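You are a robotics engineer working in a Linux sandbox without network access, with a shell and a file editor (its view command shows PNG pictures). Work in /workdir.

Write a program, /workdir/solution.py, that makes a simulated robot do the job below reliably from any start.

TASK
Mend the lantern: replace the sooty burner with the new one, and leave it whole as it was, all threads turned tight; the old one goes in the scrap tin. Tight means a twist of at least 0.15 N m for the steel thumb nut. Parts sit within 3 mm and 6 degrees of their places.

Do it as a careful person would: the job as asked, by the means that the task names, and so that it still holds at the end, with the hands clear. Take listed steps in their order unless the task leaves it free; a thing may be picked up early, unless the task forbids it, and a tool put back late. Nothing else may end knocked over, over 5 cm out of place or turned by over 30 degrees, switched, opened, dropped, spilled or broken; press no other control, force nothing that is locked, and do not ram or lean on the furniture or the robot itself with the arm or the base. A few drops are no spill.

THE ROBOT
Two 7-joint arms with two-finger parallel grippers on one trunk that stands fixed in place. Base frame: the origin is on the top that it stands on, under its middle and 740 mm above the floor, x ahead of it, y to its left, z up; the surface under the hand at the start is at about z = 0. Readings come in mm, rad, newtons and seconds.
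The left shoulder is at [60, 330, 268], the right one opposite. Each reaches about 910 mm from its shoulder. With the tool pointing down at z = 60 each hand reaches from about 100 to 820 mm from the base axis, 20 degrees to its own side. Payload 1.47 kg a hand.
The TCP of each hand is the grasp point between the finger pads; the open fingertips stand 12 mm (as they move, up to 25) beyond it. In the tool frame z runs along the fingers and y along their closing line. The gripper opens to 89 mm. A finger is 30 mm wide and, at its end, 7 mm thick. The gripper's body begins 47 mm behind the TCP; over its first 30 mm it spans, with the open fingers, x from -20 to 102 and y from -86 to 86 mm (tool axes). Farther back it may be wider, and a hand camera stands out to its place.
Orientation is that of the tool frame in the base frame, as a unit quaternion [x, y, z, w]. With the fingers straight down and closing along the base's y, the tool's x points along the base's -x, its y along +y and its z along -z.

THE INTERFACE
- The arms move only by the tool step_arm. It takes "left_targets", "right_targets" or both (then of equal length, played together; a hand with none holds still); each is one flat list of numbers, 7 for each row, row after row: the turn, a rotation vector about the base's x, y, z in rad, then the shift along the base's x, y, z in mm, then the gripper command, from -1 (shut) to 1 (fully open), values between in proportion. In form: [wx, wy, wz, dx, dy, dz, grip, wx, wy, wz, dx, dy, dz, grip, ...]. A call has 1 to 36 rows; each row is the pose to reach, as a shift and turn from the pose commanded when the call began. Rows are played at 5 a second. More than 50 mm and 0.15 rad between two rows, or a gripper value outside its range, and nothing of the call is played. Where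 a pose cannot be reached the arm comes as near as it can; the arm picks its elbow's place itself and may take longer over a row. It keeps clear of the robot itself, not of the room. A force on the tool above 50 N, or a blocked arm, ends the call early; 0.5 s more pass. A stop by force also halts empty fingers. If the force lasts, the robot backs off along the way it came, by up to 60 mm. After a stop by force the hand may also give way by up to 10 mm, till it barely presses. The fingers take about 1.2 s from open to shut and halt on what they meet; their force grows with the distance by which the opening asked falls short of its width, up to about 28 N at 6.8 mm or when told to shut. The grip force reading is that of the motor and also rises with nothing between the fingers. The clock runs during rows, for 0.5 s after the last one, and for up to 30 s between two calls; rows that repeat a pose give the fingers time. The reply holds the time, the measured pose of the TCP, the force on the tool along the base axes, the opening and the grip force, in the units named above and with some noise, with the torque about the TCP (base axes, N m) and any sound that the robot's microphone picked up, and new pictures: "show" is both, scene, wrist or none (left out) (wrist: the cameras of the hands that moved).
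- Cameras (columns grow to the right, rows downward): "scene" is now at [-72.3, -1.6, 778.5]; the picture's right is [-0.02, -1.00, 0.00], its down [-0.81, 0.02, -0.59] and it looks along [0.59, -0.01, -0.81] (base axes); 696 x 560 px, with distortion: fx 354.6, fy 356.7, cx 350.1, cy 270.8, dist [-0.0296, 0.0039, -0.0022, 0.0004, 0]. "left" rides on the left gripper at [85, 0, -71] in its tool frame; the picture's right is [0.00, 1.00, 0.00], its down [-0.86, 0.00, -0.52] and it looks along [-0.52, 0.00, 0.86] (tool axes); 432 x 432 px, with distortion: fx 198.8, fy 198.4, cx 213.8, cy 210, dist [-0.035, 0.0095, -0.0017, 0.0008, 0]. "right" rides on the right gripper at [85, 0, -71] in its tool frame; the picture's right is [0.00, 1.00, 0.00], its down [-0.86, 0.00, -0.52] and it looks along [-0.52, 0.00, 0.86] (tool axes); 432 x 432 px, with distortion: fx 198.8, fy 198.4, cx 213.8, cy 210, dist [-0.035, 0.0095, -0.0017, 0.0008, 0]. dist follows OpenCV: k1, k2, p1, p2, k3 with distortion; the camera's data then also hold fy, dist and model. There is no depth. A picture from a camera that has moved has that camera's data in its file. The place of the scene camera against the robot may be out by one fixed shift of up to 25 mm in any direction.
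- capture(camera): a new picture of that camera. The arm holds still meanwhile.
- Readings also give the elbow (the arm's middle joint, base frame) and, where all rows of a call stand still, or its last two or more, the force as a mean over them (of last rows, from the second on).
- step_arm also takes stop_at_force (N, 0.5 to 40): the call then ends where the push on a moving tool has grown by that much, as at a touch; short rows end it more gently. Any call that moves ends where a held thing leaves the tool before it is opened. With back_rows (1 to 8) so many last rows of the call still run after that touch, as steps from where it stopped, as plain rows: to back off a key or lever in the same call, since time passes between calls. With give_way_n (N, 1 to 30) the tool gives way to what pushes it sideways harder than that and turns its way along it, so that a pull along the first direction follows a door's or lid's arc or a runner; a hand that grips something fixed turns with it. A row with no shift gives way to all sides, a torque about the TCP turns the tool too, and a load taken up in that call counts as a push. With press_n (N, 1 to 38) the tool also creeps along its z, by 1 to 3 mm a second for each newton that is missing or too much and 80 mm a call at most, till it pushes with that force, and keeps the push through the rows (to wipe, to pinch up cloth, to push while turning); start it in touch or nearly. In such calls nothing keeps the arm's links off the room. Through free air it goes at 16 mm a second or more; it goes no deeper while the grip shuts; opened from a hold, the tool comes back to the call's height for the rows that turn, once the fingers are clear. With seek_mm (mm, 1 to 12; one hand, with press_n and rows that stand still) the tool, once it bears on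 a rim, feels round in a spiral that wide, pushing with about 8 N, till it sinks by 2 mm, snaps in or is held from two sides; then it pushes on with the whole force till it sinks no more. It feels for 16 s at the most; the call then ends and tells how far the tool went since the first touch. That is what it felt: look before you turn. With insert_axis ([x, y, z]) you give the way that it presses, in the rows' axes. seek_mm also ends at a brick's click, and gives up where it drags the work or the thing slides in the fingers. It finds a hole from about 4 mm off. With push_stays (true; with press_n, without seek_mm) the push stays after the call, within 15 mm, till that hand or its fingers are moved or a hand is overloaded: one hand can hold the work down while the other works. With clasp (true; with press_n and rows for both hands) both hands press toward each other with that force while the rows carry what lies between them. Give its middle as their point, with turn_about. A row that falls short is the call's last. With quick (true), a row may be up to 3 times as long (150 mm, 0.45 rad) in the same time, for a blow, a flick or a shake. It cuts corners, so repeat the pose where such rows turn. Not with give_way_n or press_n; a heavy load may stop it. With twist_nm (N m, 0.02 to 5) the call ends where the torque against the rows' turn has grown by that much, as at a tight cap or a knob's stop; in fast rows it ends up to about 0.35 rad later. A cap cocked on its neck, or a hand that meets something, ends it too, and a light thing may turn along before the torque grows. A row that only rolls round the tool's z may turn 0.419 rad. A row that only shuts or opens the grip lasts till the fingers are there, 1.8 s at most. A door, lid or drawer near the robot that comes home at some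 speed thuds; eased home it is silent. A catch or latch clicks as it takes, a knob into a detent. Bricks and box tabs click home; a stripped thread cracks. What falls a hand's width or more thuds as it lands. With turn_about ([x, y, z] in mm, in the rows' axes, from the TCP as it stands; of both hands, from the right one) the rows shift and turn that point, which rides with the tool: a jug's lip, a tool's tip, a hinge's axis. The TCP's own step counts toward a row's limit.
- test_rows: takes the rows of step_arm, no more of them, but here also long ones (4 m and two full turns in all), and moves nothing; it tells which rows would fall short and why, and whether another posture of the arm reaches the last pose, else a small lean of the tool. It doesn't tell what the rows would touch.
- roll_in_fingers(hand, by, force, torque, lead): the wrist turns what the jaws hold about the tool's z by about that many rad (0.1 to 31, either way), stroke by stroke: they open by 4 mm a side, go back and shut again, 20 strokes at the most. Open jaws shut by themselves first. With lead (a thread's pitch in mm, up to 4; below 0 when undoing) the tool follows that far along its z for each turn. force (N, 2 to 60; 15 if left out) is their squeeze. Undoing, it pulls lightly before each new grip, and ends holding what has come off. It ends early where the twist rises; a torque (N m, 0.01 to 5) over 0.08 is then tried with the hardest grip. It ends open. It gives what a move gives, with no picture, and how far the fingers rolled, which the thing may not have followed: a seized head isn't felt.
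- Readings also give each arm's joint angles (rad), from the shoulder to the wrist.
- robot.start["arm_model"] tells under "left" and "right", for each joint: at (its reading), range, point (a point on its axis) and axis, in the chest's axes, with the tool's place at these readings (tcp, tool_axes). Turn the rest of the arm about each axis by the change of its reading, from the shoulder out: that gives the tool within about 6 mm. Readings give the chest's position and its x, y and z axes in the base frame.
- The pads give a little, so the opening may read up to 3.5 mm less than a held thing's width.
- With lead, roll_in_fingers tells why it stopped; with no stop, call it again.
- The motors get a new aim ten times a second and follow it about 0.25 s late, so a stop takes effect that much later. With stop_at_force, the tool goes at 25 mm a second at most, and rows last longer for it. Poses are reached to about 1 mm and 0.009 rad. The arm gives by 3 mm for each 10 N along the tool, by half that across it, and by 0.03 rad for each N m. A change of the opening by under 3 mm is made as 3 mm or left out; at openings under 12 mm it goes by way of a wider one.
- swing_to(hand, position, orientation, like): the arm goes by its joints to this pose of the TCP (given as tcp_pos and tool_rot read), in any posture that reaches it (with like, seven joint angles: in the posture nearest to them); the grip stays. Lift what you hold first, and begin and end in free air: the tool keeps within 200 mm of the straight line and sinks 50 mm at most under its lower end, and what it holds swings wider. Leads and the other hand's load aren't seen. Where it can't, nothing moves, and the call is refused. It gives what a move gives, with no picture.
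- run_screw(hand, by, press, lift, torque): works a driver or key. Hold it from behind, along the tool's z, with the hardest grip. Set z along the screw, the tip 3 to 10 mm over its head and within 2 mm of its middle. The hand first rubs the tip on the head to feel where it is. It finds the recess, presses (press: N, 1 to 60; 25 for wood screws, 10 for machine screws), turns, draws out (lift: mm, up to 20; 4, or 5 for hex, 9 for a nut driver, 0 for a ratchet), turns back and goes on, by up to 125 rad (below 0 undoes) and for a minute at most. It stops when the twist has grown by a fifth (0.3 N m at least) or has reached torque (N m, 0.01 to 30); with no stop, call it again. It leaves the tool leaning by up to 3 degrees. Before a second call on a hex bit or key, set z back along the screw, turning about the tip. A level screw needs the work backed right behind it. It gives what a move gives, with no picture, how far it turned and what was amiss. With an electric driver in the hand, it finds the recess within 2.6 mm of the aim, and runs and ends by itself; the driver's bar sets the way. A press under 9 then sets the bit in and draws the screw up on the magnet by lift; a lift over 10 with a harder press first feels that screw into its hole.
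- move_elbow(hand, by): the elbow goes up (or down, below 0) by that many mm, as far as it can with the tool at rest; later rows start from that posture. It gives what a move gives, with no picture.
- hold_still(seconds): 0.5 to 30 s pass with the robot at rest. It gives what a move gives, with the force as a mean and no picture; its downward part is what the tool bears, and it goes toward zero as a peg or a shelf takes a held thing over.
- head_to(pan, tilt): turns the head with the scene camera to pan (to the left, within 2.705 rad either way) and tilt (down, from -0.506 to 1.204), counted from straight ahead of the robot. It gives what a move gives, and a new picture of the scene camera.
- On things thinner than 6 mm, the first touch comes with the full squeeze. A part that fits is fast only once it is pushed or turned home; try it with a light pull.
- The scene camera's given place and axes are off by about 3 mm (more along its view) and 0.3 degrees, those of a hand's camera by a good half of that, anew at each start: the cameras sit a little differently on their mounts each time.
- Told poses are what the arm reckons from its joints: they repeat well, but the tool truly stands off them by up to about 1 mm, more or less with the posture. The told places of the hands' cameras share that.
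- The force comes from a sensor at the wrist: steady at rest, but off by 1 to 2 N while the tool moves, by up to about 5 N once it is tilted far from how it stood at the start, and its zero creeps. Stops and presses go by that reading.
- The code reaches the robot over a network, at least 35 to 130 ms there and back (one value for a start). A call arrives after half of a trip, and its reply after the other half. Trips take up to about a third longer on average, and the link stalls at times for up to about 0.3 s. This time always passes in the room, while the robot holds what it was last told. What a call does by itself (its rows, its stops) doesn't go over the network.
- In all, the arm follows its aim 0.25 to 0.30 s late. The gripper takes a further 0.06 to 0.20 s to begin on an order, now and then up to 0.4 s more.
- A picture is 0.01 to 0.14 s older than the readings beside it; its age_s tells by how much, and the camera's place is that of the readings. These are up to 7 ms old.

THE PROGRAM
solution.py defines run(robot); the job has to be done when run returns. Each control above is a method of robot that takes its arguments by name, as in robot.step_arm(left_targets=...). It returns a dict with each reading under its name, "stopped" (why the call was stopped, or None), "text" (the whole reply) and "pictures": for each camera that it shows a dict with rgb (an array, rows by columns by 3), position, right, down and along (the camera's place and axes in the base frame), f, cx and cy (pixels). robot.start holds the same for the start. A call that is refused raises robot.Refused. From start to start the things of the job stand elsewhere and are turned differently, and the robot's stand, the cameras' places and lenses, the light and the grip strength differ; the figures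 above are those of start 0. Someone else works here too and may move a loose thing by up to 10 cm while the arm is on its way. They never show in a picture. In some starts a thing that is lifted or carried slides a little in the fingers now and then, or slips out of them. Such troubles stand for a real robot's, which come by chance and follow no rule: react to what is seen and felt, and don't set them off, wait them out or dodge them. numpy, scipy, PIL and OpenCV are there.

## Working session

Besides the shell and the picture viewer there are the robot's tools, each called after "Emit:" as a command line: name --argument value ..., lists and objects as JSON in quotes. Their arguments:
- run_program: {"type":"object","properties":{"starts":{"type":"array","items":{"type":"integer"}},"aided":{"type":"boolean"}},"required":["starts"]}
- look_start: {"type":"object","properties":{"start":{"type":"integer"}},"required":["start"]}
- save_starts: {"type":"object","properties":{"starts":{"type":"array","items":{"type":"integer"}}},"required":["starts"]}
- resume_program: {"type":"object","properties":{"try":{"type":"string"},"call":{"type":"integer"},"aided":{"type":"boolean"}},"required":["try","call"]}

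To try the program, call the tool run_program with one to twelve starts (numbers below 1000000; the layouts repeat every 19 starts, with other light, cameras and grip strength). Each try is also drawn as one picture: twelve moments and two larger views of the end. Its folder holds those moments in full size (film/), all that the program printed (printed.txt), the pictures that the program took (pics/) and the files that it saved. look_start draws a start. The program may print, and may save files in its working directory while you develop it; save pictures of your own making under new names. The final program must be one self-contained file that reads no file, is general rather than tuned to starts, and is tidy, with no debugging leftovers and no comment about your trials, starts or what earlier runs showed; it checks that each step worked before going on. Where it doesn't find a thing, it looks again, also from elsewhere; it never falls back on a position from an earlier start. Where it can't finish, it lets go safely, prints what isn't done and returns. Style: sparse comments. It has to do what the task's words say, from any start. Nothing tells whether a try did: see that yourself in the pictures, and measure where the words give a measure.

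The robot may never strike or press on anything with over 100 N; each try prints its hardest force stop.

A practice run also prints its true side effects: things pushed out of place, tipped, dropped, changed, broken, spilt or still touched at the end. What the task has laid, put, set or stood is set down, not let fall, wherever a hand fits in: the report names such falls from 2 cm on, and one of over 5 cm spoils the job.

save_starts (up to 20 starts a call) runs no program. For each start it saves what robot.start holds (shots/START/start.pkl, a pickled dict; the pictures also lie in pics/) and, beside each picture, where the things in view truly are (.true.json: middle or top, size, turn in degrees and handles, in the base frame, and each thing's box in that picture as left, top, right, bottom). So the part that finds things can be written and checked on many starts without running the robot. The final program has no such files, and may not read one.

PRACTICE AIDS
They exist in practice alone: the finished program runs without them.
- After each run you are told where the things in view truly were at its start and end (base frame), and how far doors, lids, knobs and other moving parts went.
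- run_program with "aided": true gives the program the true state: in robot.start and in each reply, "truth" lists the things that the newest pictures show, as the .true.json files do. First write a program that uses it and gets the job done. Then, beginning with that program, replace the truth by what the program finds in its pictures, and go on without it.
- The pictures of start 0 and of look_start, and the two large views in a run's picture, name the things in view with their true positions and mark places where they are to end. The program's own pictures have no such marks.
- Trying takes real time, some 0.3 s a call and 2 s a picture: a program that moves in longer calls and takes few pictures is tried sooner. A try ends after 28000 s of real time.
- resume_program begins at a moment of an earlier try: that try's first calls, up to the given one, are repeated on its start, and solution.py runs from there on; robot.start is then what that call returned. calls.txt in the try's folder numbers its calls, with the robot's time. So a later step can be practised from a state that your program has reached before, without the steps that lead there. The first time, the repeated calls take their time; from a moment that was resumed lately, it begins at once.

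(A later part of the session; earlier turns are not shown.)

```bash
cd /workdir && cat src/70_handling.py; cat dev/dbg.py dev/mk.py dev/ed.py
```

```text
# ---------------------------------------------------------------- handling

THREAD = 5.8                # from where a nut rides on the top of its thread down to its seat
LEAD = 0.25                 # a nut's travel in one stroke
NUT_OPENING = 28.5
TIGHT, TIGHT_ENOUGH = 0.21, 0.175
MISSES = np.array(list(product(np.arange(-4, 4.1, 0.25), repeat=2)))


class Handler:
    def __init__(self, robot, table):
        self.arms = {side: Arm(robot, side) for side in HANDS}
        self.table = table
        self.eyes, self.planner = Eyes(robot, self.arms, table), Planner(self.arms, table)
        self.close_in = None        # while a hand is among the things: its arm, its opening and the poses of its way

    # -- getting about

    def travel(self, arm, goal):
        route = self.planner.route(arm.side, goal)
        for via in route or ():
            count = int(np.ceil((abs(via - arm.joints) / (0.9, 1, 1, 1.2, 2, 2, 9)).max()))
            for joints in np.linspace(arm.joints, via, count + 1)[1:]:
                arm.swing(joints)
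        return route is not None

    def park(self, arm, busy):
        return any(abs(joints - arm.joints).max() < 0.1 or self.travel(arm, joints)
                   for joints in self.planner.rests(arm.side, busy)[:3])

    def clear_the_view(self):
        points = [(500, 0, 0), *[thing.place[:3, 3] for thing in self.table.things]]
        sight_lines = balls(*[(point, (-70, 0, 780), 40) for point in points]) - (0, 0, 0, 130)
        for arm in self.arms.values():
            self.park(arm, sight_lines)

    def go(self, way, end=0, later=()):
        """Bring the hand to one end of its way, with the other arm clear of it."""
        arm, other = self.arms[way.side], self.arms[OTHER[way.side]]
        sweep = np.linspace(arm.joints, way.joints[end], 6)
        for joints in ([*sweep, *later], sweep, sweep[3:], []):
            busy = body(way.side, np.vstack([way.joints, *joints])).reshape(-1, 4)
            if not len(joints):
                self.park(arm, other.balls)
            if (self.park(other, busy) or apart(other.balls, busy).min() > 5) and self.travel(arm, way.joints[end]):
                arm.glide(way.poses[end])
                return arm
        self.planner.dead_ends.append((way.side, way.poses[end]))
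        raise Trouble(f"there is no free way for the {way.side} arm")

    def back_off(self):
        """Leave the things by the way that the hand came, with its load if it has one."""
        if self.close_in:
            (arm, opening, poses), self.close_in = self.close_in, None
            if not arm.load:
                arm.set_opening(opening)
            first, *others = poses[2:] if arm.load else poses[:1]
            clear = backed(arm.aim, max((first - arm.aim)[2, 3], 0))
            if gap(clear, arm.aim) > 25:
                arm.glide(backed(arm.aim, 20), 4 if arm.load else 7)
            for goal in (clear, *[T for T in others if T[2, 3] > clear[2, 3] - 2]):
                arm.glide(goal, 15, rest=1)

    # -- looking

    def look(self, arm, thing):
        view = self.eyes.hand_view(arm)
        if arm.load:
            self.eyes.check_grip(arm, view)
        if thing and thing.seated:
            self.eyes.confirm(self.table.lantern, [view])
        if thing:
            self.eyes.confirm(thing, [view])
        return view

    def views_of(self, point, height, sides=HANDS):
        """Yield (arm, view) of a point from one side after another."""
        yaws = []
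        for way in self.planner.viewpoints(point, height):
            yaw = yaw_of(way.poses[0])
            if way.side in sides and all(abs(wrap(yaw - used)) > 1.4 for used in yaws):
                yaws.append(yaw)
                arm = self.go(way)
                if not arm.load:
                    arm.set_opening(WIDE)
                yield arm, self.eyes.hand_view(arm)

    def likely_points(self, thing):
        yield thing.place[:2, 3]
        self.clear_the_view()
        yield from self.eyes.patches(thing, self.eyes.head_views(), (150, 0), 1000)

    def locate(self, thing):
        for point in self.likely_points(thing):
            views = []
            for _, view in islice(self.views_of(point, 290), 3):
                views.append(view)
                if self.eyes.find(thing, views, point):
                    return
        raise Trouble(f"the {thing.name} is not to be found")

    def calibrate(self, arm):
        if not arm.calibrated:
            views = [view for _, view in islice(self.views_of(self.table.lantern.place[:2, 3], 262, [arm.side]), 3)]
            if views:
                self.eyes.confirm(self.table.lantern, views)
                self.eyes.calibrate_hand(arm, views)

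    # -- taking and putting

    def reach(self, thing, way, later=()):
        """Bring the open fingers round the thing, as it is seen on arriving. Returns the arm and its way's poses."""
        expected = thing.place
        arm = self.go(way, 0, later)
        arm.set_opening(thing.opening)
        self.look(arm, thing)
        if self.table.home is None:
            self.table.home = self.table.lantern.place
        poses = thing.place @ inverse(expected) @ way.poses
        self.close_in = arm, thing.opening, poses
        arm.glide(poses[0])
        arm.ease(backed(poses[0], -gap(poses[0], poses[1])))
        return arm, poses

    @staticmethod
    def pinch(arm, thing):
        arm.set_opening(SHUT)
        if not -min(4, thing.width / 2) < arm.width - thing.width < 4:
            thing.lost = not thing.seated
            raise Trouble(f"the fingers did not close on the {thing.name}")

    def take(self, thing, way, later):
        arm, poses = self.reach(thing, way, later)
        if thing.seated and thing.shape is NUT:
            self.unscrew(arm, thing)
        self.pinch(arm, thing)
        arm.load, arm.grip, thing.seated = thing, inverse(thing.place) @ arm.tool, False
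        arm.ease(raised(arm.aim, max(thing.depth + 4, 8)), 2)
        self.back_off()

    def put(self, way, goal, holder):
        """Set the load down on the table, or into the holder: the lantern or the tin."""
        expected = holder.place if holder else np.eye(4)
        arm = self.go(way, -1)
        thing = arm.load
        self.look(arm, holder)
        shift = holder.place @ inverse(expected) if holder else np.eye(4)
        goal, poses = shift @ goal, shift @ way.poses
        self.close_in = arm, thing.opening, poses
        for above in poses[:1:-1]:
            if above[2, 3] - poses[1][2, 3] > 30:
                arm.glide(above @ inverse(poses[1]) @ goal @ arm.grip, 15)
        if holder is self.table.lantern:
            goal = raised(goal, THREAD * (thing.shape is NUT))
            self.insert(arm, inverse(holder.place) @ goal)
        else:
            self.lower(arm, goal)
        thing.place = standing(*thing.place[:2, 3], goal[2, 3], yaw_of(thing.place))
        arm.load, thing.seated = None, holder is self.table.lantern
        if thing.seated and thing.shape is NUT:
            self.screw_on(arm, thing)
        self.back_off()
        self.look(arm, thing)

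    @staticmethod
    def lower(arm, goal):
        arm.ease(raised(goal @ arm.grip, 8))
        if arm.glide(raised(goal @ arm.grip, -6), 1.5, stop_at_force=2):
            raise Trouble(f"the {arm.load.name} found nothing to stand on")

    def insert(self, arm, seat):
        """Lower the load into its seat. Where it meets the rim, lift it and try the next likeliest point."""
        thing, lantern = arm.load, self.table.lantern
        chance = (1 + (norm(MISSES) / 1.4) ** 2) ** -2
        fits = 1 / (1 + (cdist(MISSES, MISSES) / thing.play) ** 4)
        arm.ease(raised(lantern.place @ seat @ arm.grip, thing.depth + 5))
        for _ in range(20):
            self.look(arm, lantern)
            goal = lantern.place @ seat
            tool = pose((*MISSES[np.argmax(fits @ chance)], 0)) @ goal @ arm.grip
            arm.glide(raised(tool, thing.depth + 3.5), 2)
            if arm.glide(raised(tool, -5), thing.play, stop_at_force=2 if thing.shape is NUT else 3):
                break
            *miss, height = (thing.place - goal)[:3, 3]
            if height < 2.6:
                return
            chance *= 1 - 0.97 / (1 + (norm(MISSES - miss) / thing.play) ** 6)
            arm.glide(raised(arm.aim, max(thing.depth - height, 0) + 3.5), 2, rest=1)
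        raise Trouble(f"the {thing.name} does not go into its seat")

    def haul(self, goal):
        """Carry the whole lantern by its cap, just clear of the table."""
        lantern, way = self.table.lantern, self.planner.haul(goal)
        if not way:
            raise Trouble("there is no free way for the lantern")
        arm, poses = self.reach(lantern, way)
        self.pinch(arm, lantern)
        grip = inverse(lantern.place) @ arm.tool
        try:
            arm.glide(poses[2], 3)
            arm.glide(poses[-3], 12, 0.06, rest=1)
        finally:
            self.table.set_lantern(standing(*(arm.tool @ inverse(grip))[:2, 3], 0, yaw_of(arm.tool @ inverse(grip))))
            lantern.lost = True
            if arm.width > lantern.width - 5:
                arm.glide(raised(lantern.place @ grip, 12), 5)
                arm.glide(raised(lantern.place @ grip, -3), 1.5, stop_at_force=6)
        self.back_off()
        self.eyes.find(lantern, [self.eyes.hand_view(arm)], goal[:2, 3])

    # -- the thumb nuts

    def stroke_ends(self, arm):
        """The tool's poses at the ends of the quarter turn that the hood leaves room for, the clockwise one last."""
        middle = spun(arm.aim, -wrap(2 * (yaw_of(arm.aim) - yaw_of(self.table.lantern.place))) / 2)
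        return [downward(*middle[:2, 3], 0, yaw_of(middle) + half) for half in (STROKE / 2, -STROKE / 2)]

    def regrip(self, arm, nut, tool):
        rows = [(T, NUT_OPENING) for T in (arm.aim, *arm.line(tool, turn=0.4))]
        arm.play([*rows, (tool, SHUT)])
        self.pinch(arm, nut)

    def unscrew(self, arm, nut):
        """Turn the nut until a light pull lifts it off its stud."""
        end, start = self.stroke_ends(arm)
        for stroke in range(40):
            height = nut.place[2, 3] + 30
            self.regrip(arm, nut, raised(start, height))
            if not arm.glide(raised(end, height + 0.75), turn=0.4 if stroke else 0.06, twist_nm=0.1) and not stroke:
                self.wrench(arm, nut, raised(start, height), 1)
            rise = min(nut.place[2, 3] - nut.seat[2, 3] + LEAD, THREAD)
            nut.place = raised(nut.place, nut.seat[2, 3] + rise - nut.place[2, 3])
            if rise == THREAD and arm.glide(raised(arm.aim, 7), 1, stop_at_force=2):
                nut.place = standing(*(arm.tool[:3, 3] - 30.3 * UP), yaw_of(nut.place))
                return
        raise Trouble(f"the {nut.name} does not come off")

    def screw_on(self, arm, nut):
        start, end = self.stroke_ends(arm)
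        for stroke in range(40):
            height = nut.place[2, 3] + 30
            rise = nut.place[2, 3] - nut.seat[2, 3]
            self.regrip(arm, nut, raised(start, height))
            free = arm.glide(raised(end, height - 0.75), turn=0.4 if rise > 0.6 else 0.06, twist_nm=0.08)
            nut.place = raised(nut.place, -min(LEAD, rise))
            if not free and self.wrench(arm, nut, raised(start, height), -1) > TIGHT_ENOUGH:
                nut.place = raised(nut.place, nut.seat[2, 3] - nut.place[2, 3])
                return
        raise Trouble(f"the {nut.name} does not come tight")

    def wrench(self, arm, nut, start, sense):
        """Turn the nut hard by its flats, pressing the lantern down so that it stays.

        Returns the twist that was reached at least twice.
        """
        widths = {}
        for angle in (30 * DEG, 15 * DEG, 0):
            self.regrip(arm, nut, spun(start, sense * angle))
            widths[angle] = arm.width
        arm.set_opening(NUT_OPENING)
        unloaded, twists, press = arm.rest(), [0.0], 0.0
        self.regrip(arm, nut, raised(spun(start, sense * min(widths, key=widths.get)), 0.5))
        arm.glide(raised(arm.aim, -1))
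        for step in range(8):
            sink = min(0.6 * (int(press < 4) - int(press > 7)), arm.aim[2, 3] - start[2, 3] + 3.2)
            arm.glide(raised(spun(arm.aim, sense * 3 * DEG), -sink))
            press, twist = arm.strain - unloaded
            twists.append(-sense * twist)
            if sorted(twists)[-2] > TIGHT if sense < 0 else step > 2 and max(twists[-2:]) < 0.06:
                break
        return sorted(twists)[-2]


# ======================= DEV ONLY =======================
import builtins, pickle, time, traceback, os
_log=open('log.txt','w'); _S={'n':0,'t':0,'truth':None,'shots':[],'job':None,'fits':[]}
def log(*a): builtins.print(*a,file=_log,flush=True)
def print(*a): builtins.print(f"[{_S['n']}]",*a); log('PRINT',*a)
def fmt(T): return 'None' if T is None else f'({T[0,3]:.1f} {T[1,3]:.1f} {T[2,3]:.1f} y{yaw_of(T)/DEG:.1f} t{tilt_of(T)/DEG:.1f})'
_KEY={'lantern':'base','scrap tin':'lan scrap'}
def _true(thing,place=None):
    place=thing.place if place is None else place
    c=[t for t in _S['truth'] or [] if _KEY.get(thing.name,thing.name.replace('first ','').replace('second ','')) in t['name']]
    if not c: return ''
    t=min(c,key=lambda t:norm(np.array(t.get('centre') or t['top'])[:2]-place[:2,3])); y=t['yaw']*DEG; p=np.array(t.get('centre') or t['top'])
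    if 'burner' in t['name']: p[:2]+=6*np.array([-np.sin(y),np.cos(y)])
    z=t.get('foot_top_z',[0])[0]
    return f"err({place[0,3]-p[0]:.1f} {place[1,3]-p[1]:.1f} {place[2,3]-z:.1f} y{0 if thing.round else wrap(yaw_of(place)-y)/DEG:.0f}) truetilt {t.get('tilt')}"
class _Robot:
    def __init__(s,r): s.r=r; s.start=r.start; s.Refused=r.Refused
    def __getattr__(s,name):
        def f(**kw):
            _S['n']+=1
            h=kw.get('hand') or ('left' if 'left_targets' in kw else 'right' if 'right_targets' in kw else _S.get('h')); _S['h']=h
            a={k:(len(v)//7 if k.endswith('targets') else np.round(v,2).tolist() if not isinstance(v,str) else v) for k,v in kw.items() if k not in('orientation','hand')}
            try: r=getattr(s.r,name)(**kw)
            except s.Refused as e: log(_S['n'],name,a,'REFUSED',e); raise
            if r.get('pictures'): _S['truth']=r.get('truth'); _S['pic']=r['pictures']
            if name in('capture','head_to'):
                log(_S['n'],name,a)
                if name=='head_to': _S['shots'].append(dict(n=_S['n'],pic=r['pictures']['scene'],truth=r.get('truth'),state=_state(),side='scene'))
                return r
            R=Rotation.from_quat(r[h+'_tool_rot']).as_matrix(); _S['t']=r['t']
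            log(_S['n'],r['t'],name[:5],h[0],' '.join(f'{k[-7:]}={v}' for k,v in a.items()),'->',r[h+'_tcp_pos'],f"y{np.degrees(np.arctan2(R[1,0],R[0,0])):.1f}",'F',r[h+'_contact_force'],'T',r[h+'_torque'][2],'w',r[h+'_gripper_width'],r[h+'_joint angles'] if name=='swing_to' else '',(r['stopped'] or '')[:90])
            for ln in r['text'].split('\n'):
                if ln and not ln.startswith(('left_','right_','chest','head pan','t:','stopped')) and 'joints allow' not in ln and 'so far' not in ln: log('   >>',ln[:300])
            return r
        return f
def _state():
    j=_S['job']
    if not hasattr(j,'arms'): return None
    T=j.table; th=[T.lantern,T.tin,*T.parts]
    return pickle.dumps(dict(things={t.name:{k:v for k,v in vars(t).items() if k in('place','seated','lost')} for t in th},
        arms={h:dict({k:v for k,v in vars(a).items() if k not in('robot','load','mount','reply')},mount=vars(a.mount),load=a.load and a.load.name,reply={k:v for k,v in a.reply.items() if k not in('pictures','truth')}) for h,a in j.arms.items()},
        worker=j.planner.worker,home=j.table.home,head_shift=j.eyes.head_shift))
def _restore(j,blob,room=None):
    d=pickle.loads(blob); T=j.table; th={t.name:t for t in [T.lantern,T.tin,*T.parts]}
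    for n,v in d['things'].items(): vars(th[n]).update(v)
    for h,v in d['arms'].items():
        a=j.arms[h]; vars(a.mount).update(v.pop('mount')); v['load']=th.get(v['load']); vars(a).update(v)
    j.planner.worker,j.table.home,j.eyes.head_shift=d['worker'],d['home'],d['head_shift']
    if room: T.room=Room.__new__(Room); vars(T.room).update(room)
_refine=refine
def refine(*a,**k):
    T,q=_refine(*a,**k); _S['fits'].append((T,q,a[1])); return T,q
def _spy(cls,name,after):
    f=getattr(cls,name)
    def g(self,*a,**k):
        n=len(_S['fits']); r=None
        try: r=f(self,*a,**k); return r
        finally: after(self,a,r,_S['fits'][n:])
    setattr(cls,name,g)
def _q(fits): return ' '.join(f'q{q:.2f}{np.round((inverse(S)@T)[:3,3],1).tolist()}' for T,q,S in fits)
_spy(Eyes,'hand_view',lambda s,a,r,f:len(a)==1 and _S['shots'].append(dict(n=_S['n'],pic=_S['pic'][a[0].side],truth=_S['truth'],state=_state(),side=a[0].side)))
_spy(Eyes,'confirm',lambda s,a,r,f:log('  CONFIRM',a[0].name,'seated'*a[0].seated,fmt(a[0].place),_q(f),_true(a[0])))
_spy(Eyes,'find',lambda s,a,r,f:log('  FIND',a[0].name,r,fmt(a[0].place),_q(f),_true(a[0])))
_spy(Eyes,'check_grip',lambda s,a,r,f:log('  GRIP',a[0].load.name,fmt(a[0].load.place),_q(f),_true(a[0].load)))
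_spy(Eyes,'calibrate_hand',lambda s,a,r,f:log('  CAL',a[0].side,len(a[1]),np.round(a[0].mount.error[:3],2),np.round(a[0].mount.error[3:]/DEG,2),'bias',np.round(a[0].bias,2),_q(f),_true(s.table.lantern)))
_spy(Eyes,'calibrate_head',lambda s,a,r,f:log('  HEAD',np.round(s.head_shift)))
_spy(Handler,'wrench',lambda s,a,r,f:log('  WRENCH',a[1].name,a[3],r))
def _mark(self,name,step,f=Job.attempt):
    log('STEP',name,'call',_S['n'],'t',_S['t'],'cpu',round(time.process_time()))
    _S.setdefault('states',{})[_S['n']]=(name,_state())
    return f(self,name,step)
Job.attempt=_mark
def run(robot):
    job=_S['job']=Job.__new__(Job)
    try:
        r=_Robot(robot)
        if RESUME:
            d=pickle.loads(RESUME); r.start=dict(robot.start,pictures={h:dict(d['pics'][h],rgb=np.zeros((432,432,3),np.uint8)) for h in HANDS})
            job.__init__(r); _restore(job,d['state'],d['room']); _S['n']=d['n']; steps=job.steps(); job.steps=lambda:steps[[n for n,_ in steps].index(d['name']):]
        else: job.__init__(r)
        globals().get('probe',Job.work)(job)
    except Exception: print(traceback.format_exc())
    finally:
        log('END t',_S['t'],'cpu',round(time.process_time()))
        pickle.dump(dict(shots=_S['shots'],states=_S.get('states'),room=job.table.room and vars(job.table.room),start=r.start),open('rec.pkl','wb'))
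# python dev/mk.py [final] | [run call] [probe.py]
import sys,glob,pickle,zlib,base64
a=sys.argv[1:]; s=''.join(open(f).read() for f in sorted(glob.glob('/workdir/src/*.py')))
if a[:1]!=['final']:
    extra=open(a.pop()).read() if a and a[-1].endswith('.py') else ''
    s+=open('/workdir/dev/dbg.py').read()
    if a:
        r=pickle.load(open(f'/workdir/runs/{a[0]}/rec.pkl','rb')); name,st=r['states'][int(a[1])]
        d=dict(name=name,state=st,room=r['room'],n=int(a[1]),pics={h:{k:v for k,v in r['start']['pictures'][h].items() if k!='rgb'} for h in('left','right')})
        s+=f"import zlib,base64\nRESUME=zlib.decompress(base64.b64decode({base64.b64encode(zlib.compress(pickle.dumps(d)))!r}))\n"
    else: s+="RESUME=None\n"
    s+=extra
open('/workdir/solution.py','w').write(s); compile(s,'s','exec'); print(len(s))
def sub(f,a,b):
    import glob
    f=glob.glob(f'/workdir/src/{f}*')[0]; s=open(f).read(); assert s.count(a)==1,(f,a,s.count(a)); open(f,'w').write(s.replace(a,b))
def span(f,a,b,new):
    import glob
    f=glob.glob(f'/workdir/src/{f}*')[0]; s=open(f).read(); i=s.index(a); j=s.index(b,i) if b else len(s); open(f,'w').write(s[:i]+new+s[j:])
```

```bash
cd /workdir && ls runs | tail -20 && for r in runs/027*198* runs/027*204*; do echo $r; grep -n -B6 -A3 REFUSED $r/log.txt | head -40 | cut -c1-330; done
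```

```text
024_start16
024_start17
024_start18
025_start0
025_start11
025_start17
025_start3
026_start0
027_start191
027_start192
027_start194
027_start195
027_start196
027_start197
027_start198
027_start199
027_start200
027_start202
027_start203
027_start204
runs/027_start198
371-328 579.9 step_ r targets=1 -> [222.5, 229.1, 97.2] y74.0 F [-0.4, 0.1, -0.1] T -0.01 w 37.6  
372-329 582.5 step_ r targets=10 t_force=4 -> [222.2, 228.7, 48.9] y74.0 F [-0.1, -0.4, 0.0] T -0.01 w 37.6  
373-330 583.8 step_ r targets=1 -> [222.3, 228.8, 49.0] y74.0 F [-0.2, -0.2, 0.5] T -0.01 w 27.9  
374-331 585.8 step_ r targets=7 t_force=4 -> [222.2, 228.2, 62.6] y74.0 F [0.0, -0.1, -0.6] T -0.01 w 27.9  
375-332 587.0 step_ r targets=3 -> [222.4, 228.2, 83.5] y74.0 F [-0.2, -0.2, -0.7] T 0.0 w 27.9  
376-333 588.4 step_ r targets=4 -> [222.4, 228.0, 117.4] y74.0 F [0.1, -0.1, -0.6] T -0.01 w 27.9  
377:334 swing_to {'like': [-1.11, -0.11, -0.03, 1.7, 0.0, 1.55, 0.0], 'position': [245.24, 728.29, 389.49]} REFUSED it found no way there; nothing moved
378-PRINT While trying to fit the new burner: it found no way there; nothing moved
379:335 swing_to {'like': [-1.11, -0.11, -0.03, 1.7, 0.0, 1.55, 0.0], 'position': [245.24, 728.29, 389.49]} REFUSED it found no way there; nothing moved
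380-PRINT While trying to fit the new burner: it found no way there; nothing moved
381:336 swing_to {'like': [-1.11, -0.11, -0.03, 1.7, 0.0, 1.55, 0.0], 'position': [245.24, 728.29, 389.49]} REFUSED it found no way there; nothing moved
382-PRINT While trying to fit the new burner: it found no way there; nothing moved
383:337 swing_to {'like': [-1.11, -0.11, -0.03, 1.7, 0.0, 1.55, 0.0], 'position': [245.24, 728.29, 389.49]} REFUSED it found no way there; nothing moved
384-PRINT While trying to fit the new burner: it found no way there; nothing moved
385:338 swing_to {'like': [-1.11, -0.11, -0.03, 1.7, 0.0, 1.55, 0.0], 'position': [245.24, 728.29, 389.49]} REFUSED it found no way there; nothing moved
386-PRINT While trying to fit the new burner: it found no way there; nothing moved
387:339 swing_to {'like': [-1.11, -0.11, -0.03, 1.7, 0.0, 1.55, 0.0], 'position': [245.24, 728.29, 389.49]} REFUSED it found no way there; nothing moved
388-PRINT While trying to fit the new burner: it found no way there; nothing moved
389-STEP let go safely call 339 t 588.4 cpu 31
390:340 swing_to {'like': [-1.11, -0.11, -0.03, 1.7, 0.0, 1.55, 0.0], 'position': [245.24, 728.29, 389.49]} REFUSED it found no way there; nothing moved
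391-PRINT While trying to let go safely: it found no way there; nothing moved
392:341 swing_to {'like': [-1.11, -0.11, -0.03, 1.7, 0.0, 1.55, 0.0], 'position': [245.24, 728.29, 389.49]} REFUSED it found no way there; nothing moved
393-PRINT While trying to let go safely: it found no way there; nothing moved
394:342 swing_to {'like': [-1.11, -0.11, -0.03, 1.7, 0.0, 1.55, 0.0], 'position': [245.24, 728.29, 389.49]} REFUSED it found no way there; nothing moved
395-PRINT While trying to let go safely: it found no way there; nothing moved
396:343 swing_to {'like': [-1.11, -0.11, -0.03, 1.7, 0.0, 1.55, 0.0], 'position': [245.24, 728.29, 389.49]} REFUSED it found no way there; nothing moved
397-PRINT While trying to let go safely: it found no way there; nothing moved
398:344 swing_to {'like': [-1.11, -0.11, -0.03, 1.7, 0.0, 1.55, 0.0], 'position': [245.24, 728.29, 389.49]} REFUSED it found no way there; nothing moved
399-PRINT While trying to let go safely: it found no way there; nothing moved
400:345 swing_to {'like': [-1.11, -0.11, -0.03, 1.7, 0.0, 1.55, 0.0], 'position': [245.24, 728.29, 389.49]} REFUSED it found no way there; nothing moved
401-PRINT While trying to let go safely: it found no way there; nothing moved
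402-PRINT Not done: fit the new burner; fit the globe; fit the hood; fit the first thumb nut; fit the second thumb nut; stand the lantern where it stood; move the hands clear
403-END t 588.4 cpu 31
runs/027_start204
325-286 510.5 swing l like=[0.19, -0.55, 0.02, 2.14, 0.0, 1.56, -0.49] osition=[363.87, 265.4, 370.64] -> [364.3, 265.3, 370.1] y-39.9 F [-0.2, 0.4, -0.2] T 0.01 w 88.3 [0.187, -0.548, 0.021, 2.136, 0.002, 1.557, -0.492] 
326-287 512.1 swing l like=[-0.52, -0.77, 0.0, 2.21, 0.0, 1.7, 0.0] osition=[267.85, 450.0, 390.0] -> [267.8, 449.5, 390.2] y30.1 F [-0.2, 0.0, 0.2] T 0.01 w 88.3 [-0.531, -0.77, 0.003, 2.21, 0.003, 1.7, 0.0] 
327-288 514.0 swing r like=[0.26, -0.11, 0.0, 1.7, 0.0, 1.55, 0.0] osition=[485.01, -216.12, 390.0] -> [484.6, -215.0, 389.5] y15.1 F [-0.9, 0.7, -0.3] T 0.0 w 88.8 [0.361, -0.11, -0.089, 1.698, -0.01, 1.553, 0.01] 
328-289 518.4 swing l like=[0.11, -0.74, 0.23, 1.92, 0.17, 1.92, -1.4] osition=[247.49, 198.53, 469.05] -> [247.6, 198.8, 469.1] y-99.3 F [0.3, 0.3, 0.1] T 0.01 w 88.3 [0.138, -0.735, 0.211, 1.923, 0.162, 1.916, -1.379] 
329-290 520.7 swing l like=[0.74, -0.71, 0.45, 1.63, 0.34, 2.14, -2.79] osition=[-2.24, 98.21, 519.52] -> [-2.4, 98.7, 519.6] y126.3 F [0.5, 0.3, -0.3] T 0.01 w 88.3 [0.81, -0.693, 0.433, 1.641, 0.318, 2.122, -2.758] 
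330-291 522.2 swing l like=[1.14, -0.19, 0.44, 1.57, 0.09, 1.74, -2.77] osition=[21.56, -71.18, 452.77] -> [21.6, -71.1, 452.9] y110.2 F [0.1, 0.2, 0.3] T 0.01 w 88.3 [1.114, -0.197, 0.461, 1.574, 0.093, 1.74, -2.777] 
331:292 swing_to {'like': [1.46, 0.31, 0.45, 1.5, -0.13, 1.36, -2.79], 'position': [-85.0, -210.0, 290.0]} REFUSED it found no way there; nothing moved
332-PRINT While trying to put the sooty burner in the scrap tin: it found no way there; nothing moved
333-293 524.2 swing l like=[0.85, -0.06, 0.46, 1.61, 0.03, 1.59, -2.78] osition=[168.03, -109.74, 400.0] -> [168.6, -109.2, 399.7] y126.1 F [-0.2, 0.1, 0.2] T 0.01 w 88.3 [0.972, -0.063, 0.34, 1.614, 0.019, 1.587, -2.77] 
334-294 527.0 swing l like=[0.42, 0.41, 0.0, 1.33, 0.0, 1.41, -1.15] osition=[599.61, 90.33, 290.0] -> [600.1, 90.5, 290.0] y-90.1 F [0.4, 0.4, 0.0] T 0.01 w 88.3 [0.407, 0.412, 0.016, 1.319, -0.005, 1.414, -1.15] 
--
360-316 562.8 swing l like=[0.91, -0.34, 0.03, 2.07, 0.0, 1.41, -0.98] osition=[282.96, 23.77, 337.3] -> [283.0, 23.0, 337.2] y-110.0 F [-0.2, 0.3, -0.2] T 0.0 w 88.3 [0.892, -0.337, 0.045, 2.068, 0.01, 1.41, -0.988] 
361-317 564.5 swing l like=[0.19, -0.55, 0.02, 2.14, 0.0, 1.56, -0.49] osition=[363.72, 265.45, 370.71] -> [362.9, 265.7, 370.8] y-39.9 F [-0.1, 0.0, 0.2] T 0.0 w 88.3 [0.194, -0.557, 0.01, 2.142, 0.005, 1.555, -0.492] 
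362-318 566.9 swing l like=[-0.52, -0.77, 0.0, 2.21, 0.0, 1.7, 0.0] osition=[267.85, 450.0, 390.0] -> [268.3, 449.5, 390.1] y30.0 F [-0.2, 0.2, 0.1] T 0.0 w 88.3 [-0.529, -0.766, 0.003, 2.206, 0.003, 1.702, 0.0] 
363-319 568.9 swing r like=[0.26, -0.11, 0.0, 1.7, 0.0, 1.55, 0.0] osition=[485.01, -216.12, 390.0] -> [484.5, -215.1, 389.8] y15.1 F [-0.5, 0.1, 0.0] T 0.0 w 88.8 [0.346, -0.108, -0.075, 1.695, -0.009, 1.557, 0.009] 
364-320 572.4 swing l like=[0.11, -0.74, 0.23, 1.92, 0.17, 1.92, -1.4] osition=[247.63, 198.21, 469.57] -> [248.3, 197.3, 469.6] y-99.7 F [0.2, 0.2, 0.0] T 0.01 w 88.3 [0.138, -0.73, 0.215, 1.92, 0.164, 1.915, -1.381] 
365-321 574.7 swing l like=[0.74, -0.71, 0.45, 1.63, 0.34, 2.14, -2.79] osition=[-2.24, 98.21, 520.03] -> [-2.0, 98.2, 520.1] y126.5 F [0.4, 0.5, 0.1] T 0.01 w 88.3 [0.803, -0.689, 0.435, 1.635, 0.319, 2.124, -2.756] 
366:322 swing_to {'like': [1.46, 0.31, 0.45, 1.5, -0.13, 1.36, -2.79], 'position': [-85.0, -210.0, 290.0]} REFUSED it found no way there; nothing moved
367-PRINT While trying to put the sooty burner in the scrap tin: it found no way there; nothing moved
368-323 577.3 swing l like=[0.61, -0.14, 0.22, 1.48, 0.16, 1.77, -1.95] osition=[304.02, -4.2, 475.49] -> [302.7, -4.4, 475.5] y-161.6 F [0.0, 0.6, 0.4] T 0.0 w 88.3 [0.595, -0.143, 0.232, 1.484, 0.164, 1.766, -1.957] 
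369-324 579.0 swing l like=[0.42, 0.41, 0.0, 1.33, 0.0, 1.41, -1.15] osition=[599.61, 90.33, 290.0] -> [598.7, 90.3, 290.4] y-89.8 F [0.0, 0.1, 0.4] T 0.0 w 88.3 [0.407, 0.405, 0.017, 1.33, -0.009, 1.41, -1.143] 
--
396-347 616.5 swing l like=[0.19, -0.55, 0.01, 2.14, 0.0, 1.56, -0.49] osition=[363.77, 265.66, 370.64] -> [363.2, 265.8, 370.5] y-39.9 F [-0.3, 0.5, 0.0] T 0.0 w 88.3 [0.197, -0.552, 0.012, 2.136, 0.0, 1.56, -0.487] 
397-348 619.0 swing l like=[-0.52, -0.77, 0.0, 2.21, 0.0, 1.7, 0.0] osition=[267.85, 450.0, 390.0] -> [268.6, 449.5, 389.9] y29.9 F [0.0, 0.4, 0.1] T 0.01 w 88.3 [-0.527, -0.764, 0.003, 2.206, 0.002, 1.702, -0.002] 
398-349 620.1 swing r like=[0.26, -0.11, 0.0, 1.7, 0.0, 1.55, 0.0] osition=[485.01, -216.12, 390.0] -> [484.8, -215.8, 390.4] y14.9 F [-0.6, 0.3, 0.0] T 0.01 w 88.8 [0.33, -0.106, -0.063, 1.693, -0.007, 1.559, 0.007] 
399-350 623.6 swing l like=[0.11, -0.79, 0.23, 2.01, 0.18, 1.88, -1.4] osition=[244.2, 198.78, 448.35] -> [244.2, 198.4, 448.5] y-99.3 F [0.3, 0.3, 0.4] T -0.01 w 88.3 [0.155, -0.778, 0.209, 2.014, 0.166, 1.869, -1.374] 
400-351 625.9 swing l like=[0.75, -0.81, 0.45, 1.82, 0.36, 2.05, -2.79] osition=[-2.24, 98.21, 480.0] -> [-2.7, 97.9, 479.8] y128.4 F [0.2, 0.1, 0.3] T 0.01 w 88.3 [0.817, -0.785, 0.436, 1.822, 0.337, 2.032, -2.752] 
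401-352 628.1 swing l like=[1.14, -0.24, 0.44, 1.66, 0.1, 1.7, -2.77] osition=[16.9, -64.01, 435.62] -> [16.9, -64.2, 435.5] y110.6 F [0.0, 0.3, 0.3] T 0.0 w 88.3 [1.134, -0.239, 0.447, 1.663, 0.101, 1.696, -2.772] 
402:353 swing_to {'like': [1.46, 0.31, 0.45, 1.5, -0.13, 1.36, -2.79], 'position': [-85.0, -210.0, 290.0]} REFUSED it found no way there; nothing moved
403-PRINT While trying to put the sooty burner in the scrap tin: it found no way there; nothing moved
404-354 631.6 swing l like=[0.42, 0.41, 0.0, 1.33, 0.0, 1.41, -1.15] osition=[599.61, 90.33, 290.0] -> [599.2, 89.8, 290.0] y-89.9 F [-0.1, 0.0, 0.4] T 0.01 w 88.3 [0.414, 0.408, 0.007, 1.325, -0.002, 1.412, -1.15] 
405-355 632.5 step_ l targets=1 -> [599.2, 89.8, 290.0] y-89.9 F [-0.1, 0.0, 0.4] T 0.01 w 88.3  
--
431-377 671.0 swing l like=[0.18, -0.55, 0.02, 2.14, 0.0, 1.56, -0.49] osition=[363.69, 265.15, 370.7] -> [363.8, 265.7, 370.8] y-39.5 F [0.1, -0.1, 0.0] T 0.0 w 88.3 [0.187, -0.552, 0.019, 2.136, 0.002, 1.559, -0.487] 
432-378 672.6 swing l like=[-0.52, -0.77, 0.0, 2.21, 0.0, 1.7, 0.0] osition=[267.85, 450.0, 390.0] -> [268.0, 450.2, 389.9] y30.3 F [-0.1, -0.2, 0.3] T 0.0 w 88.3 [-0.531, -0.77, 0.0, 2.21, 0.005, 1.698, -0.003] 
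433-379 674.6 swing r like=[0.26, -0.11, 0.0, 1.7, 0.0, 1.55, 0.0] osition=[485.01, -216.12, 390.0] -> [484.8, -214.8, 390.1] y14.9 F [-0.2, 0.3, 0.2] T 0.0 w 88.8 [0.319, -0.108, -0.049, 1.696, -0.009, 1.555, 0.01] 
434-380 677.9 swing l like=[0.11, -0.79, 0.22, 2.01, 0.18, 1.87, -1.4] osition=[244.35, 199.22, 448.48] -> [244.2, 199.1, 448.3] y-98.9 F [-0.1, 0.2, 0.3] T 0.0 w 88.3 [0.154, -0.78, 0.208, 2.014, 0.169, 1.871, -1.37] 
435-381 680.3 swing l like=[0.75, -0.81, 0.45, 1.82, 0.36, 2.05, -2.79] osition=[-2.24, 98.21, 480.0] -> [-2.9, 98.1, 480.4] y128.4 F [0.2, 0.5, 0.3] T 0.0 w 88.3 [0.82, -0.789, 0.433, 1.824, 0.337, 2.03, -2.749] 
436-382 681.8 swing l like=[1.14, -0.24, 0.44, 1.66, 0.1, 1.7, -2.77] osition=[16.84, -63.8, 436.04] -> [16.6, -64.6, 436.4] y110.8 F [0.0, 0.3, 0.2] T 0.01 w 88.3 [1.143, -0.234, 0.443, 1.656, 0.098, 1.7, -2.763] 
437:383 swing_to {'like': [1.46, 0.31, 0.45, 1.5, -0.13, 1.36, -2.79], 'position': [-85.0, -210.0, 290.0]} REFUSED it found no way there; nothing moved
```

```bash
cd /workdir && grep -n "swing\|STEP\|PRINT" runs/027_start198/log.txt | sed -n 1,200p | awk -F: '$1>300 && $1<380' | cut -c1-260; sed -n 355,376p runs/027_start198/log.txt | cut -c1-250; ls runs/027_start198 runs/027_start198/film
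```

```text
304:STEP put the sooty burner in the scrap tin call 271 t 489.5 cpu 20
305:272 495.3 swing l like=[-1.01, -0.47, 0.0, 2.44, 0.0, 1.17, -0.39] osition=[238.21, 614.88, 245.0] -> [237.8, 614.1, 245.4] y35.4 F [-1.0, 0.2, 0.8] T -0.02 w 64.5 [-1.023, -0.478, 0.009, 2.443, 0.003, 1.169, -0.396] 
318:283 516.6 swing l like=[-0.33, -0.66, -0.02, 2.48, -0.01, 1.32, 0.5] osition=[332.64, 428.98, 274.41] -> [332.5, 429.2, 274.3] y48.0 F [-0.7, -0.4, -0.1] T -0.02 w 27.5 [-0.326, -0.658, -0.021, 2.484, -0.009, 1.314, 0.497] 
319:284 518.3 swing l like=[0.32, -0.85, 0.0, 2.53, 0.0, 1.46, 1.38] osition=[287.77, 254.37, 294.72] -> [287.2, 254.1, 294.2] y60.7 F [-0.6, -0.2, 0.3] T -0.02 w 27.5 [0.325, -0.85, -0.002, 2.527, 0.0, 1.463, 1.379] 
320:285 519.9 swing l like=[0.76, -0.24, 0.0, 2.64, 0.0, 0.74, 1.38] osition=[310.0, 90.0, 117.0] -> [309.3, 89.6, 116.7] y35.5 F [-0.5, -0.3, 0.0] T -0.01 w 27.5 [0.733, -0.232, 0.033, 2.637, 0.012, 0.74, 1.377] 
333:296 533.5 swing l like=[0.7, -0.42, 0.05, 1.98, 0.02, 1.58, 1.37] osition=[309.97, 91.12, 390.0] -> [309.3, 91.4, 390.0] y36.2 F [-0.7, -0.2, 0.5] T -0.01 w 37.6 [0.667, -0.428, 0.072, 1.99, 0.028, 1.576, 1.363] 
334:297 535.8 swing l like=[0.01, -0.32, 0.05, 1.89, 0.02, 1.57, 0.91] osition=[435.37, 303.24, 393.27] -> [435.5, 302.1, 393.3] y48.9 F [-0.6, -0.3, 1.0] T -0.01 w 37.6 [0.002, -0.325, 0.054, 1.897, 0.023, 1.564, 0.908] 
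335:298 538.0 swing l like=[-0.65, -0.22, 0.02, 1.79, 0.01, 1.56, 0.45] osition=[392.2, 567.0, 393.37] -> [392.6, 565.4, 392.9] y61.7 F [-0.8, -0.1, 0.8] T -0.02 w 37.6 [-0.621, -0.218, 0.002, 1.799, 0.005, 1.557, 0.457] 
336:299 539.7 swing l like=[-1.31, -0.11, 0.0, 1.7, 0.0, 1.55, 0.0] osition=[173.88, 755.01, 390.0] -> [173.8, 753.9, 389.8] y75.0 F [-0.7, -0.4, 0.6] T -0.01 w 37.6 [-1.311, -0.11, 0.003, 1.698, -0.002, 1.559, 0.002] 
337:300 541.3 swing r like=[0.25, -0.26, 0.0, 2.17, 0.0, 1.23, 0.51] osition=[446.61, -229.23, 276.01] -> [446.7, -228.5, 275.4] y-14.8 F [0.0, -0.2, 0.0] T 0.0 w 88.8 [0.237, -0.257, 0.021, 2.169, 0.0, 1.234, 0.515] 
338:301 543.7 swing r like=[1.04, 0.24, 0.0, 2.14, 0.0, 0.76, 1.03] osition=[309.06, 91.41, 97.0] -> [309.6, 91.0, 97.6] y0.3 F [-0.2, -0.1, 0.1] T 0.0 w 88.8 [1.007, 0.243, 0.028, 2.142, -0.009, 0.757, 1.033] 
349:311 559.8 swing r like=[1.33, 0.11, 0.0, 2.09, 0.0, 0.94, -0.88] osition=[175.47, 138.55, 167.0] -> [175.6, 138.8, 166.9] y126.2 F [0.3, 0.0, -0.3] T -0.02 w 27.9 [1.218, 0.11, 0.113, 2.094, -0.016, 0.934, -0.862] 
350:312 560.9 swing r like=[1.63, 0.17, 0.0, 2.17, 0.0, 0.8, -0.88] osition=[33.51, 146.19, 117.0] -> [33.2, 146.5, 117.1] y143.3 F [0.0, 0.1, -0.5] T -0.01 w 27.9 [1.564, 0.173, 0.065, 2.169, -0.012, 0.799, -0.866] 
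364:STEP fit the new burner call 322 t 571.1 cpu 28
365:323 573.9 swing l like=[-1.83, -0.11, 0.0, 1.7, 0.0, 1.55, 0.0] osition=[-53.88, 755.01, 390.0] -> [-53.7, 753.7, 389.5] y105.1 F [-0.8, -0.2, 1.1] T -0.01 w 37.6 [-1.789, -0.113, -0.044, 1.702, 0.0, 1.553, 0.002] 
366:324 576.6 swing r like=[1.46, -0.02, 0.0, 2.47, 0.0, 0.69, -0.04] osition=[104.5, 67.52, 100.34] -> [104.8, 67.7, 100.5] y85.8 F [-0.1, -0.3, 0.1] T 0.0 w 37.6 [1.456, -0.021, 0.002, 2.475, 0.0, 0.688, -0.04] 
367:325 578.2 swing r like=[1.29, 0.52, 0.0, 1.73, 0.0, 0.9, -0.04] osition=[222.48, 229.17, 97.0] -> [222.6, 228.5, 96.0] y76.0 F [-0.2, 0.0, -0.4] T 0.0 w 37.6 [1.262, 0.52, 0.028, 1.726, -0.012, 0.901, -0.033] 
377:334 swing_to {'like': [-1.11, -0.11, -0.03, 1.7, 0.0, 1.55, 0.0], 'position': [245.24, 728.29, 389.49]} REFUSED it found no way there; nothing moved
378:PRINT While trying to fit the new burner: it found no way there; nothing moved
379:335 swing_to {'like': [-1.11, -0.11, -0.03, 1.7, 0.0, 1.55, 0.0], 'position': [245.24, 728.29, 389.49]} REFUSED it found no way there; nothing moved
315 562.5 step_ r targets=1 -> [30.9, 144.9, 117.7] y144.3 F [0.2, -0.3, -0.6] T -0.01 w 27.9  
316 563.7 step_ r targets=3 -> [30.9, 144.9, 85.5] y144.3 F [-0.1, -0.3, -0.6] T -0.01 w 27.9  
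317 565.2 step_ r targets=5 t_force=4 -> [30.7, 145.1, 61.4] y144.3 F [-0.2, -0.2, -0.6] T -0.01 w 27.9  
318 567.4 step_ r targets=10 t_force=2 -> [30.6, 145.5, 53.0] y144.3 F [0.1, 0.0, 0.0] T 0.0 w 27.9  stopped in row 8 (right hand): the force on the tool changed by as much as was asked; the 
319 568.6 step_ r targets=1 -> [30.6, 145.5, 53.0] y144.3 F [0.0, -0.3, 0.0] T 0.0 w 37.6  
320 569.9 step_ r targets=3 -> [31.0, 145.1, 73.0] y144.3 F [-0.1, 0.0, 0.1] T 0.0 w 37.6  
321 571.1 step_ r targets=3 -> [30.9, 145.0, 100.5] y144.3 F [0.1, -0.3, 0.0] T -0.01 w 37.6  
322 capture {'camera': 'right'}
  CONFIRM sooty burner  (30.7 145.1 4.0 y34.3 t0.0) q0.85[0.1, -1.2, -0.0] err(-0.9 0.2 -0.0 y-1) truetilt 0
STEP fit the new burner call 322 t 571.1 cpu 28
323 573.9 swing l like=[-1.83, -0.11, 0.0, 1.7, 0.0, 1.55, 0.0] osition=[-53.88, 755.01, 390.0] -> [-53.7, 753.7, 389.5] y105.1 F [-0.8, -0.2, 1.1] T -0.01 w 37.6 [-1.789, -0.113, -0.044, 1.702, 0.0, 1.553, 0.002] 
324 576.6 swing r like=[1.46, -0.02, 0.0, 2.47, 0.0, 0.69, -0.04] osition=[104.5, 67.52, 100.34] -> [104.8, 67.7, 100.5] y85.8 F [-0.1, -0.3, 0.1] T 0.0 w 37.6 [1.456, -0.021, 0.002, 2.475, 0.0, 0.688, -0.04] 
325 578.2 swing r like=[1.29, 0.52, 0.0, 1.73, 0.0, 0.9, -0.04] osition=[222.48, 229.17, 97.0] -> [222.6, 228.5, 96.0] y76.0 F [-0.2, 0.0, -0.4] T 0.0 w 37.6 [1.262, 0.52, 0.028, 1.726, -0.012, 0.901, -0.033] 
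326 579.0 step_ r targets=1 -> [222.9, 229.5, 97.1] y76.1 F [-0.2, -0.1, -0.1] T 0.0 w 37.6  
327 capture {'camera': 'right'}
  CONFIRM new burner  (222.4 228.4 -0.0 y-175.9 t0.0) q0.84[0.1, 0.8, -0.0] err(-0.0 -0.6 -0.0 y0) truetilt 0
328 579.9 step_ r targets=1 -> [222.5, 229.1, 97.2] y74.0 F [-0.4, 0.1, -0.1] T -0.01 w 37.6  
329 582.5 step_ r targets=10 t_force=4 -> [222.2, 228.7, 48.9] y74.0 F [-0.1, -0.4, 0.0] T -0.01 w 37.6  
330 583.8 step_ r targets=1 -> [222.3, 228.8, 49.0] y74.0 F [-0.2, -0.2, 0.5] T -0.01 w 27.9  
331 585.8 step_ r targets=7 t_force=4 -> [222.2, 228.2, 62.6] y74.0 F [0.0, -0.1, -0.6] T -0.01 w 27.9  
332 587.0 step_ r targets=3 -> [222.4, 228.2, 83.5] y74.0 F [-0.2, -0.2, -0.7] T 0.0 w 27.9  
333 588.4 step_ r targets=4 -> [222.4, 228.0, 117.4] y74.0 F [0.1, -0.1, -0.6] T -0.01 w 27.9  
runs/027_start198:
calls.txt
film
film.png
log.txt
pics
printed.txt
rec.pkl
solution.py

runs/027_start198/film:
00_0s.png
01_15s.png
02_31s.png
03_68s.png
04_103s.png
05_130s.png
06_183s.png
07_233s.png
08_326s.png
09_451s.png
10_505s.png
11_589s.png
```

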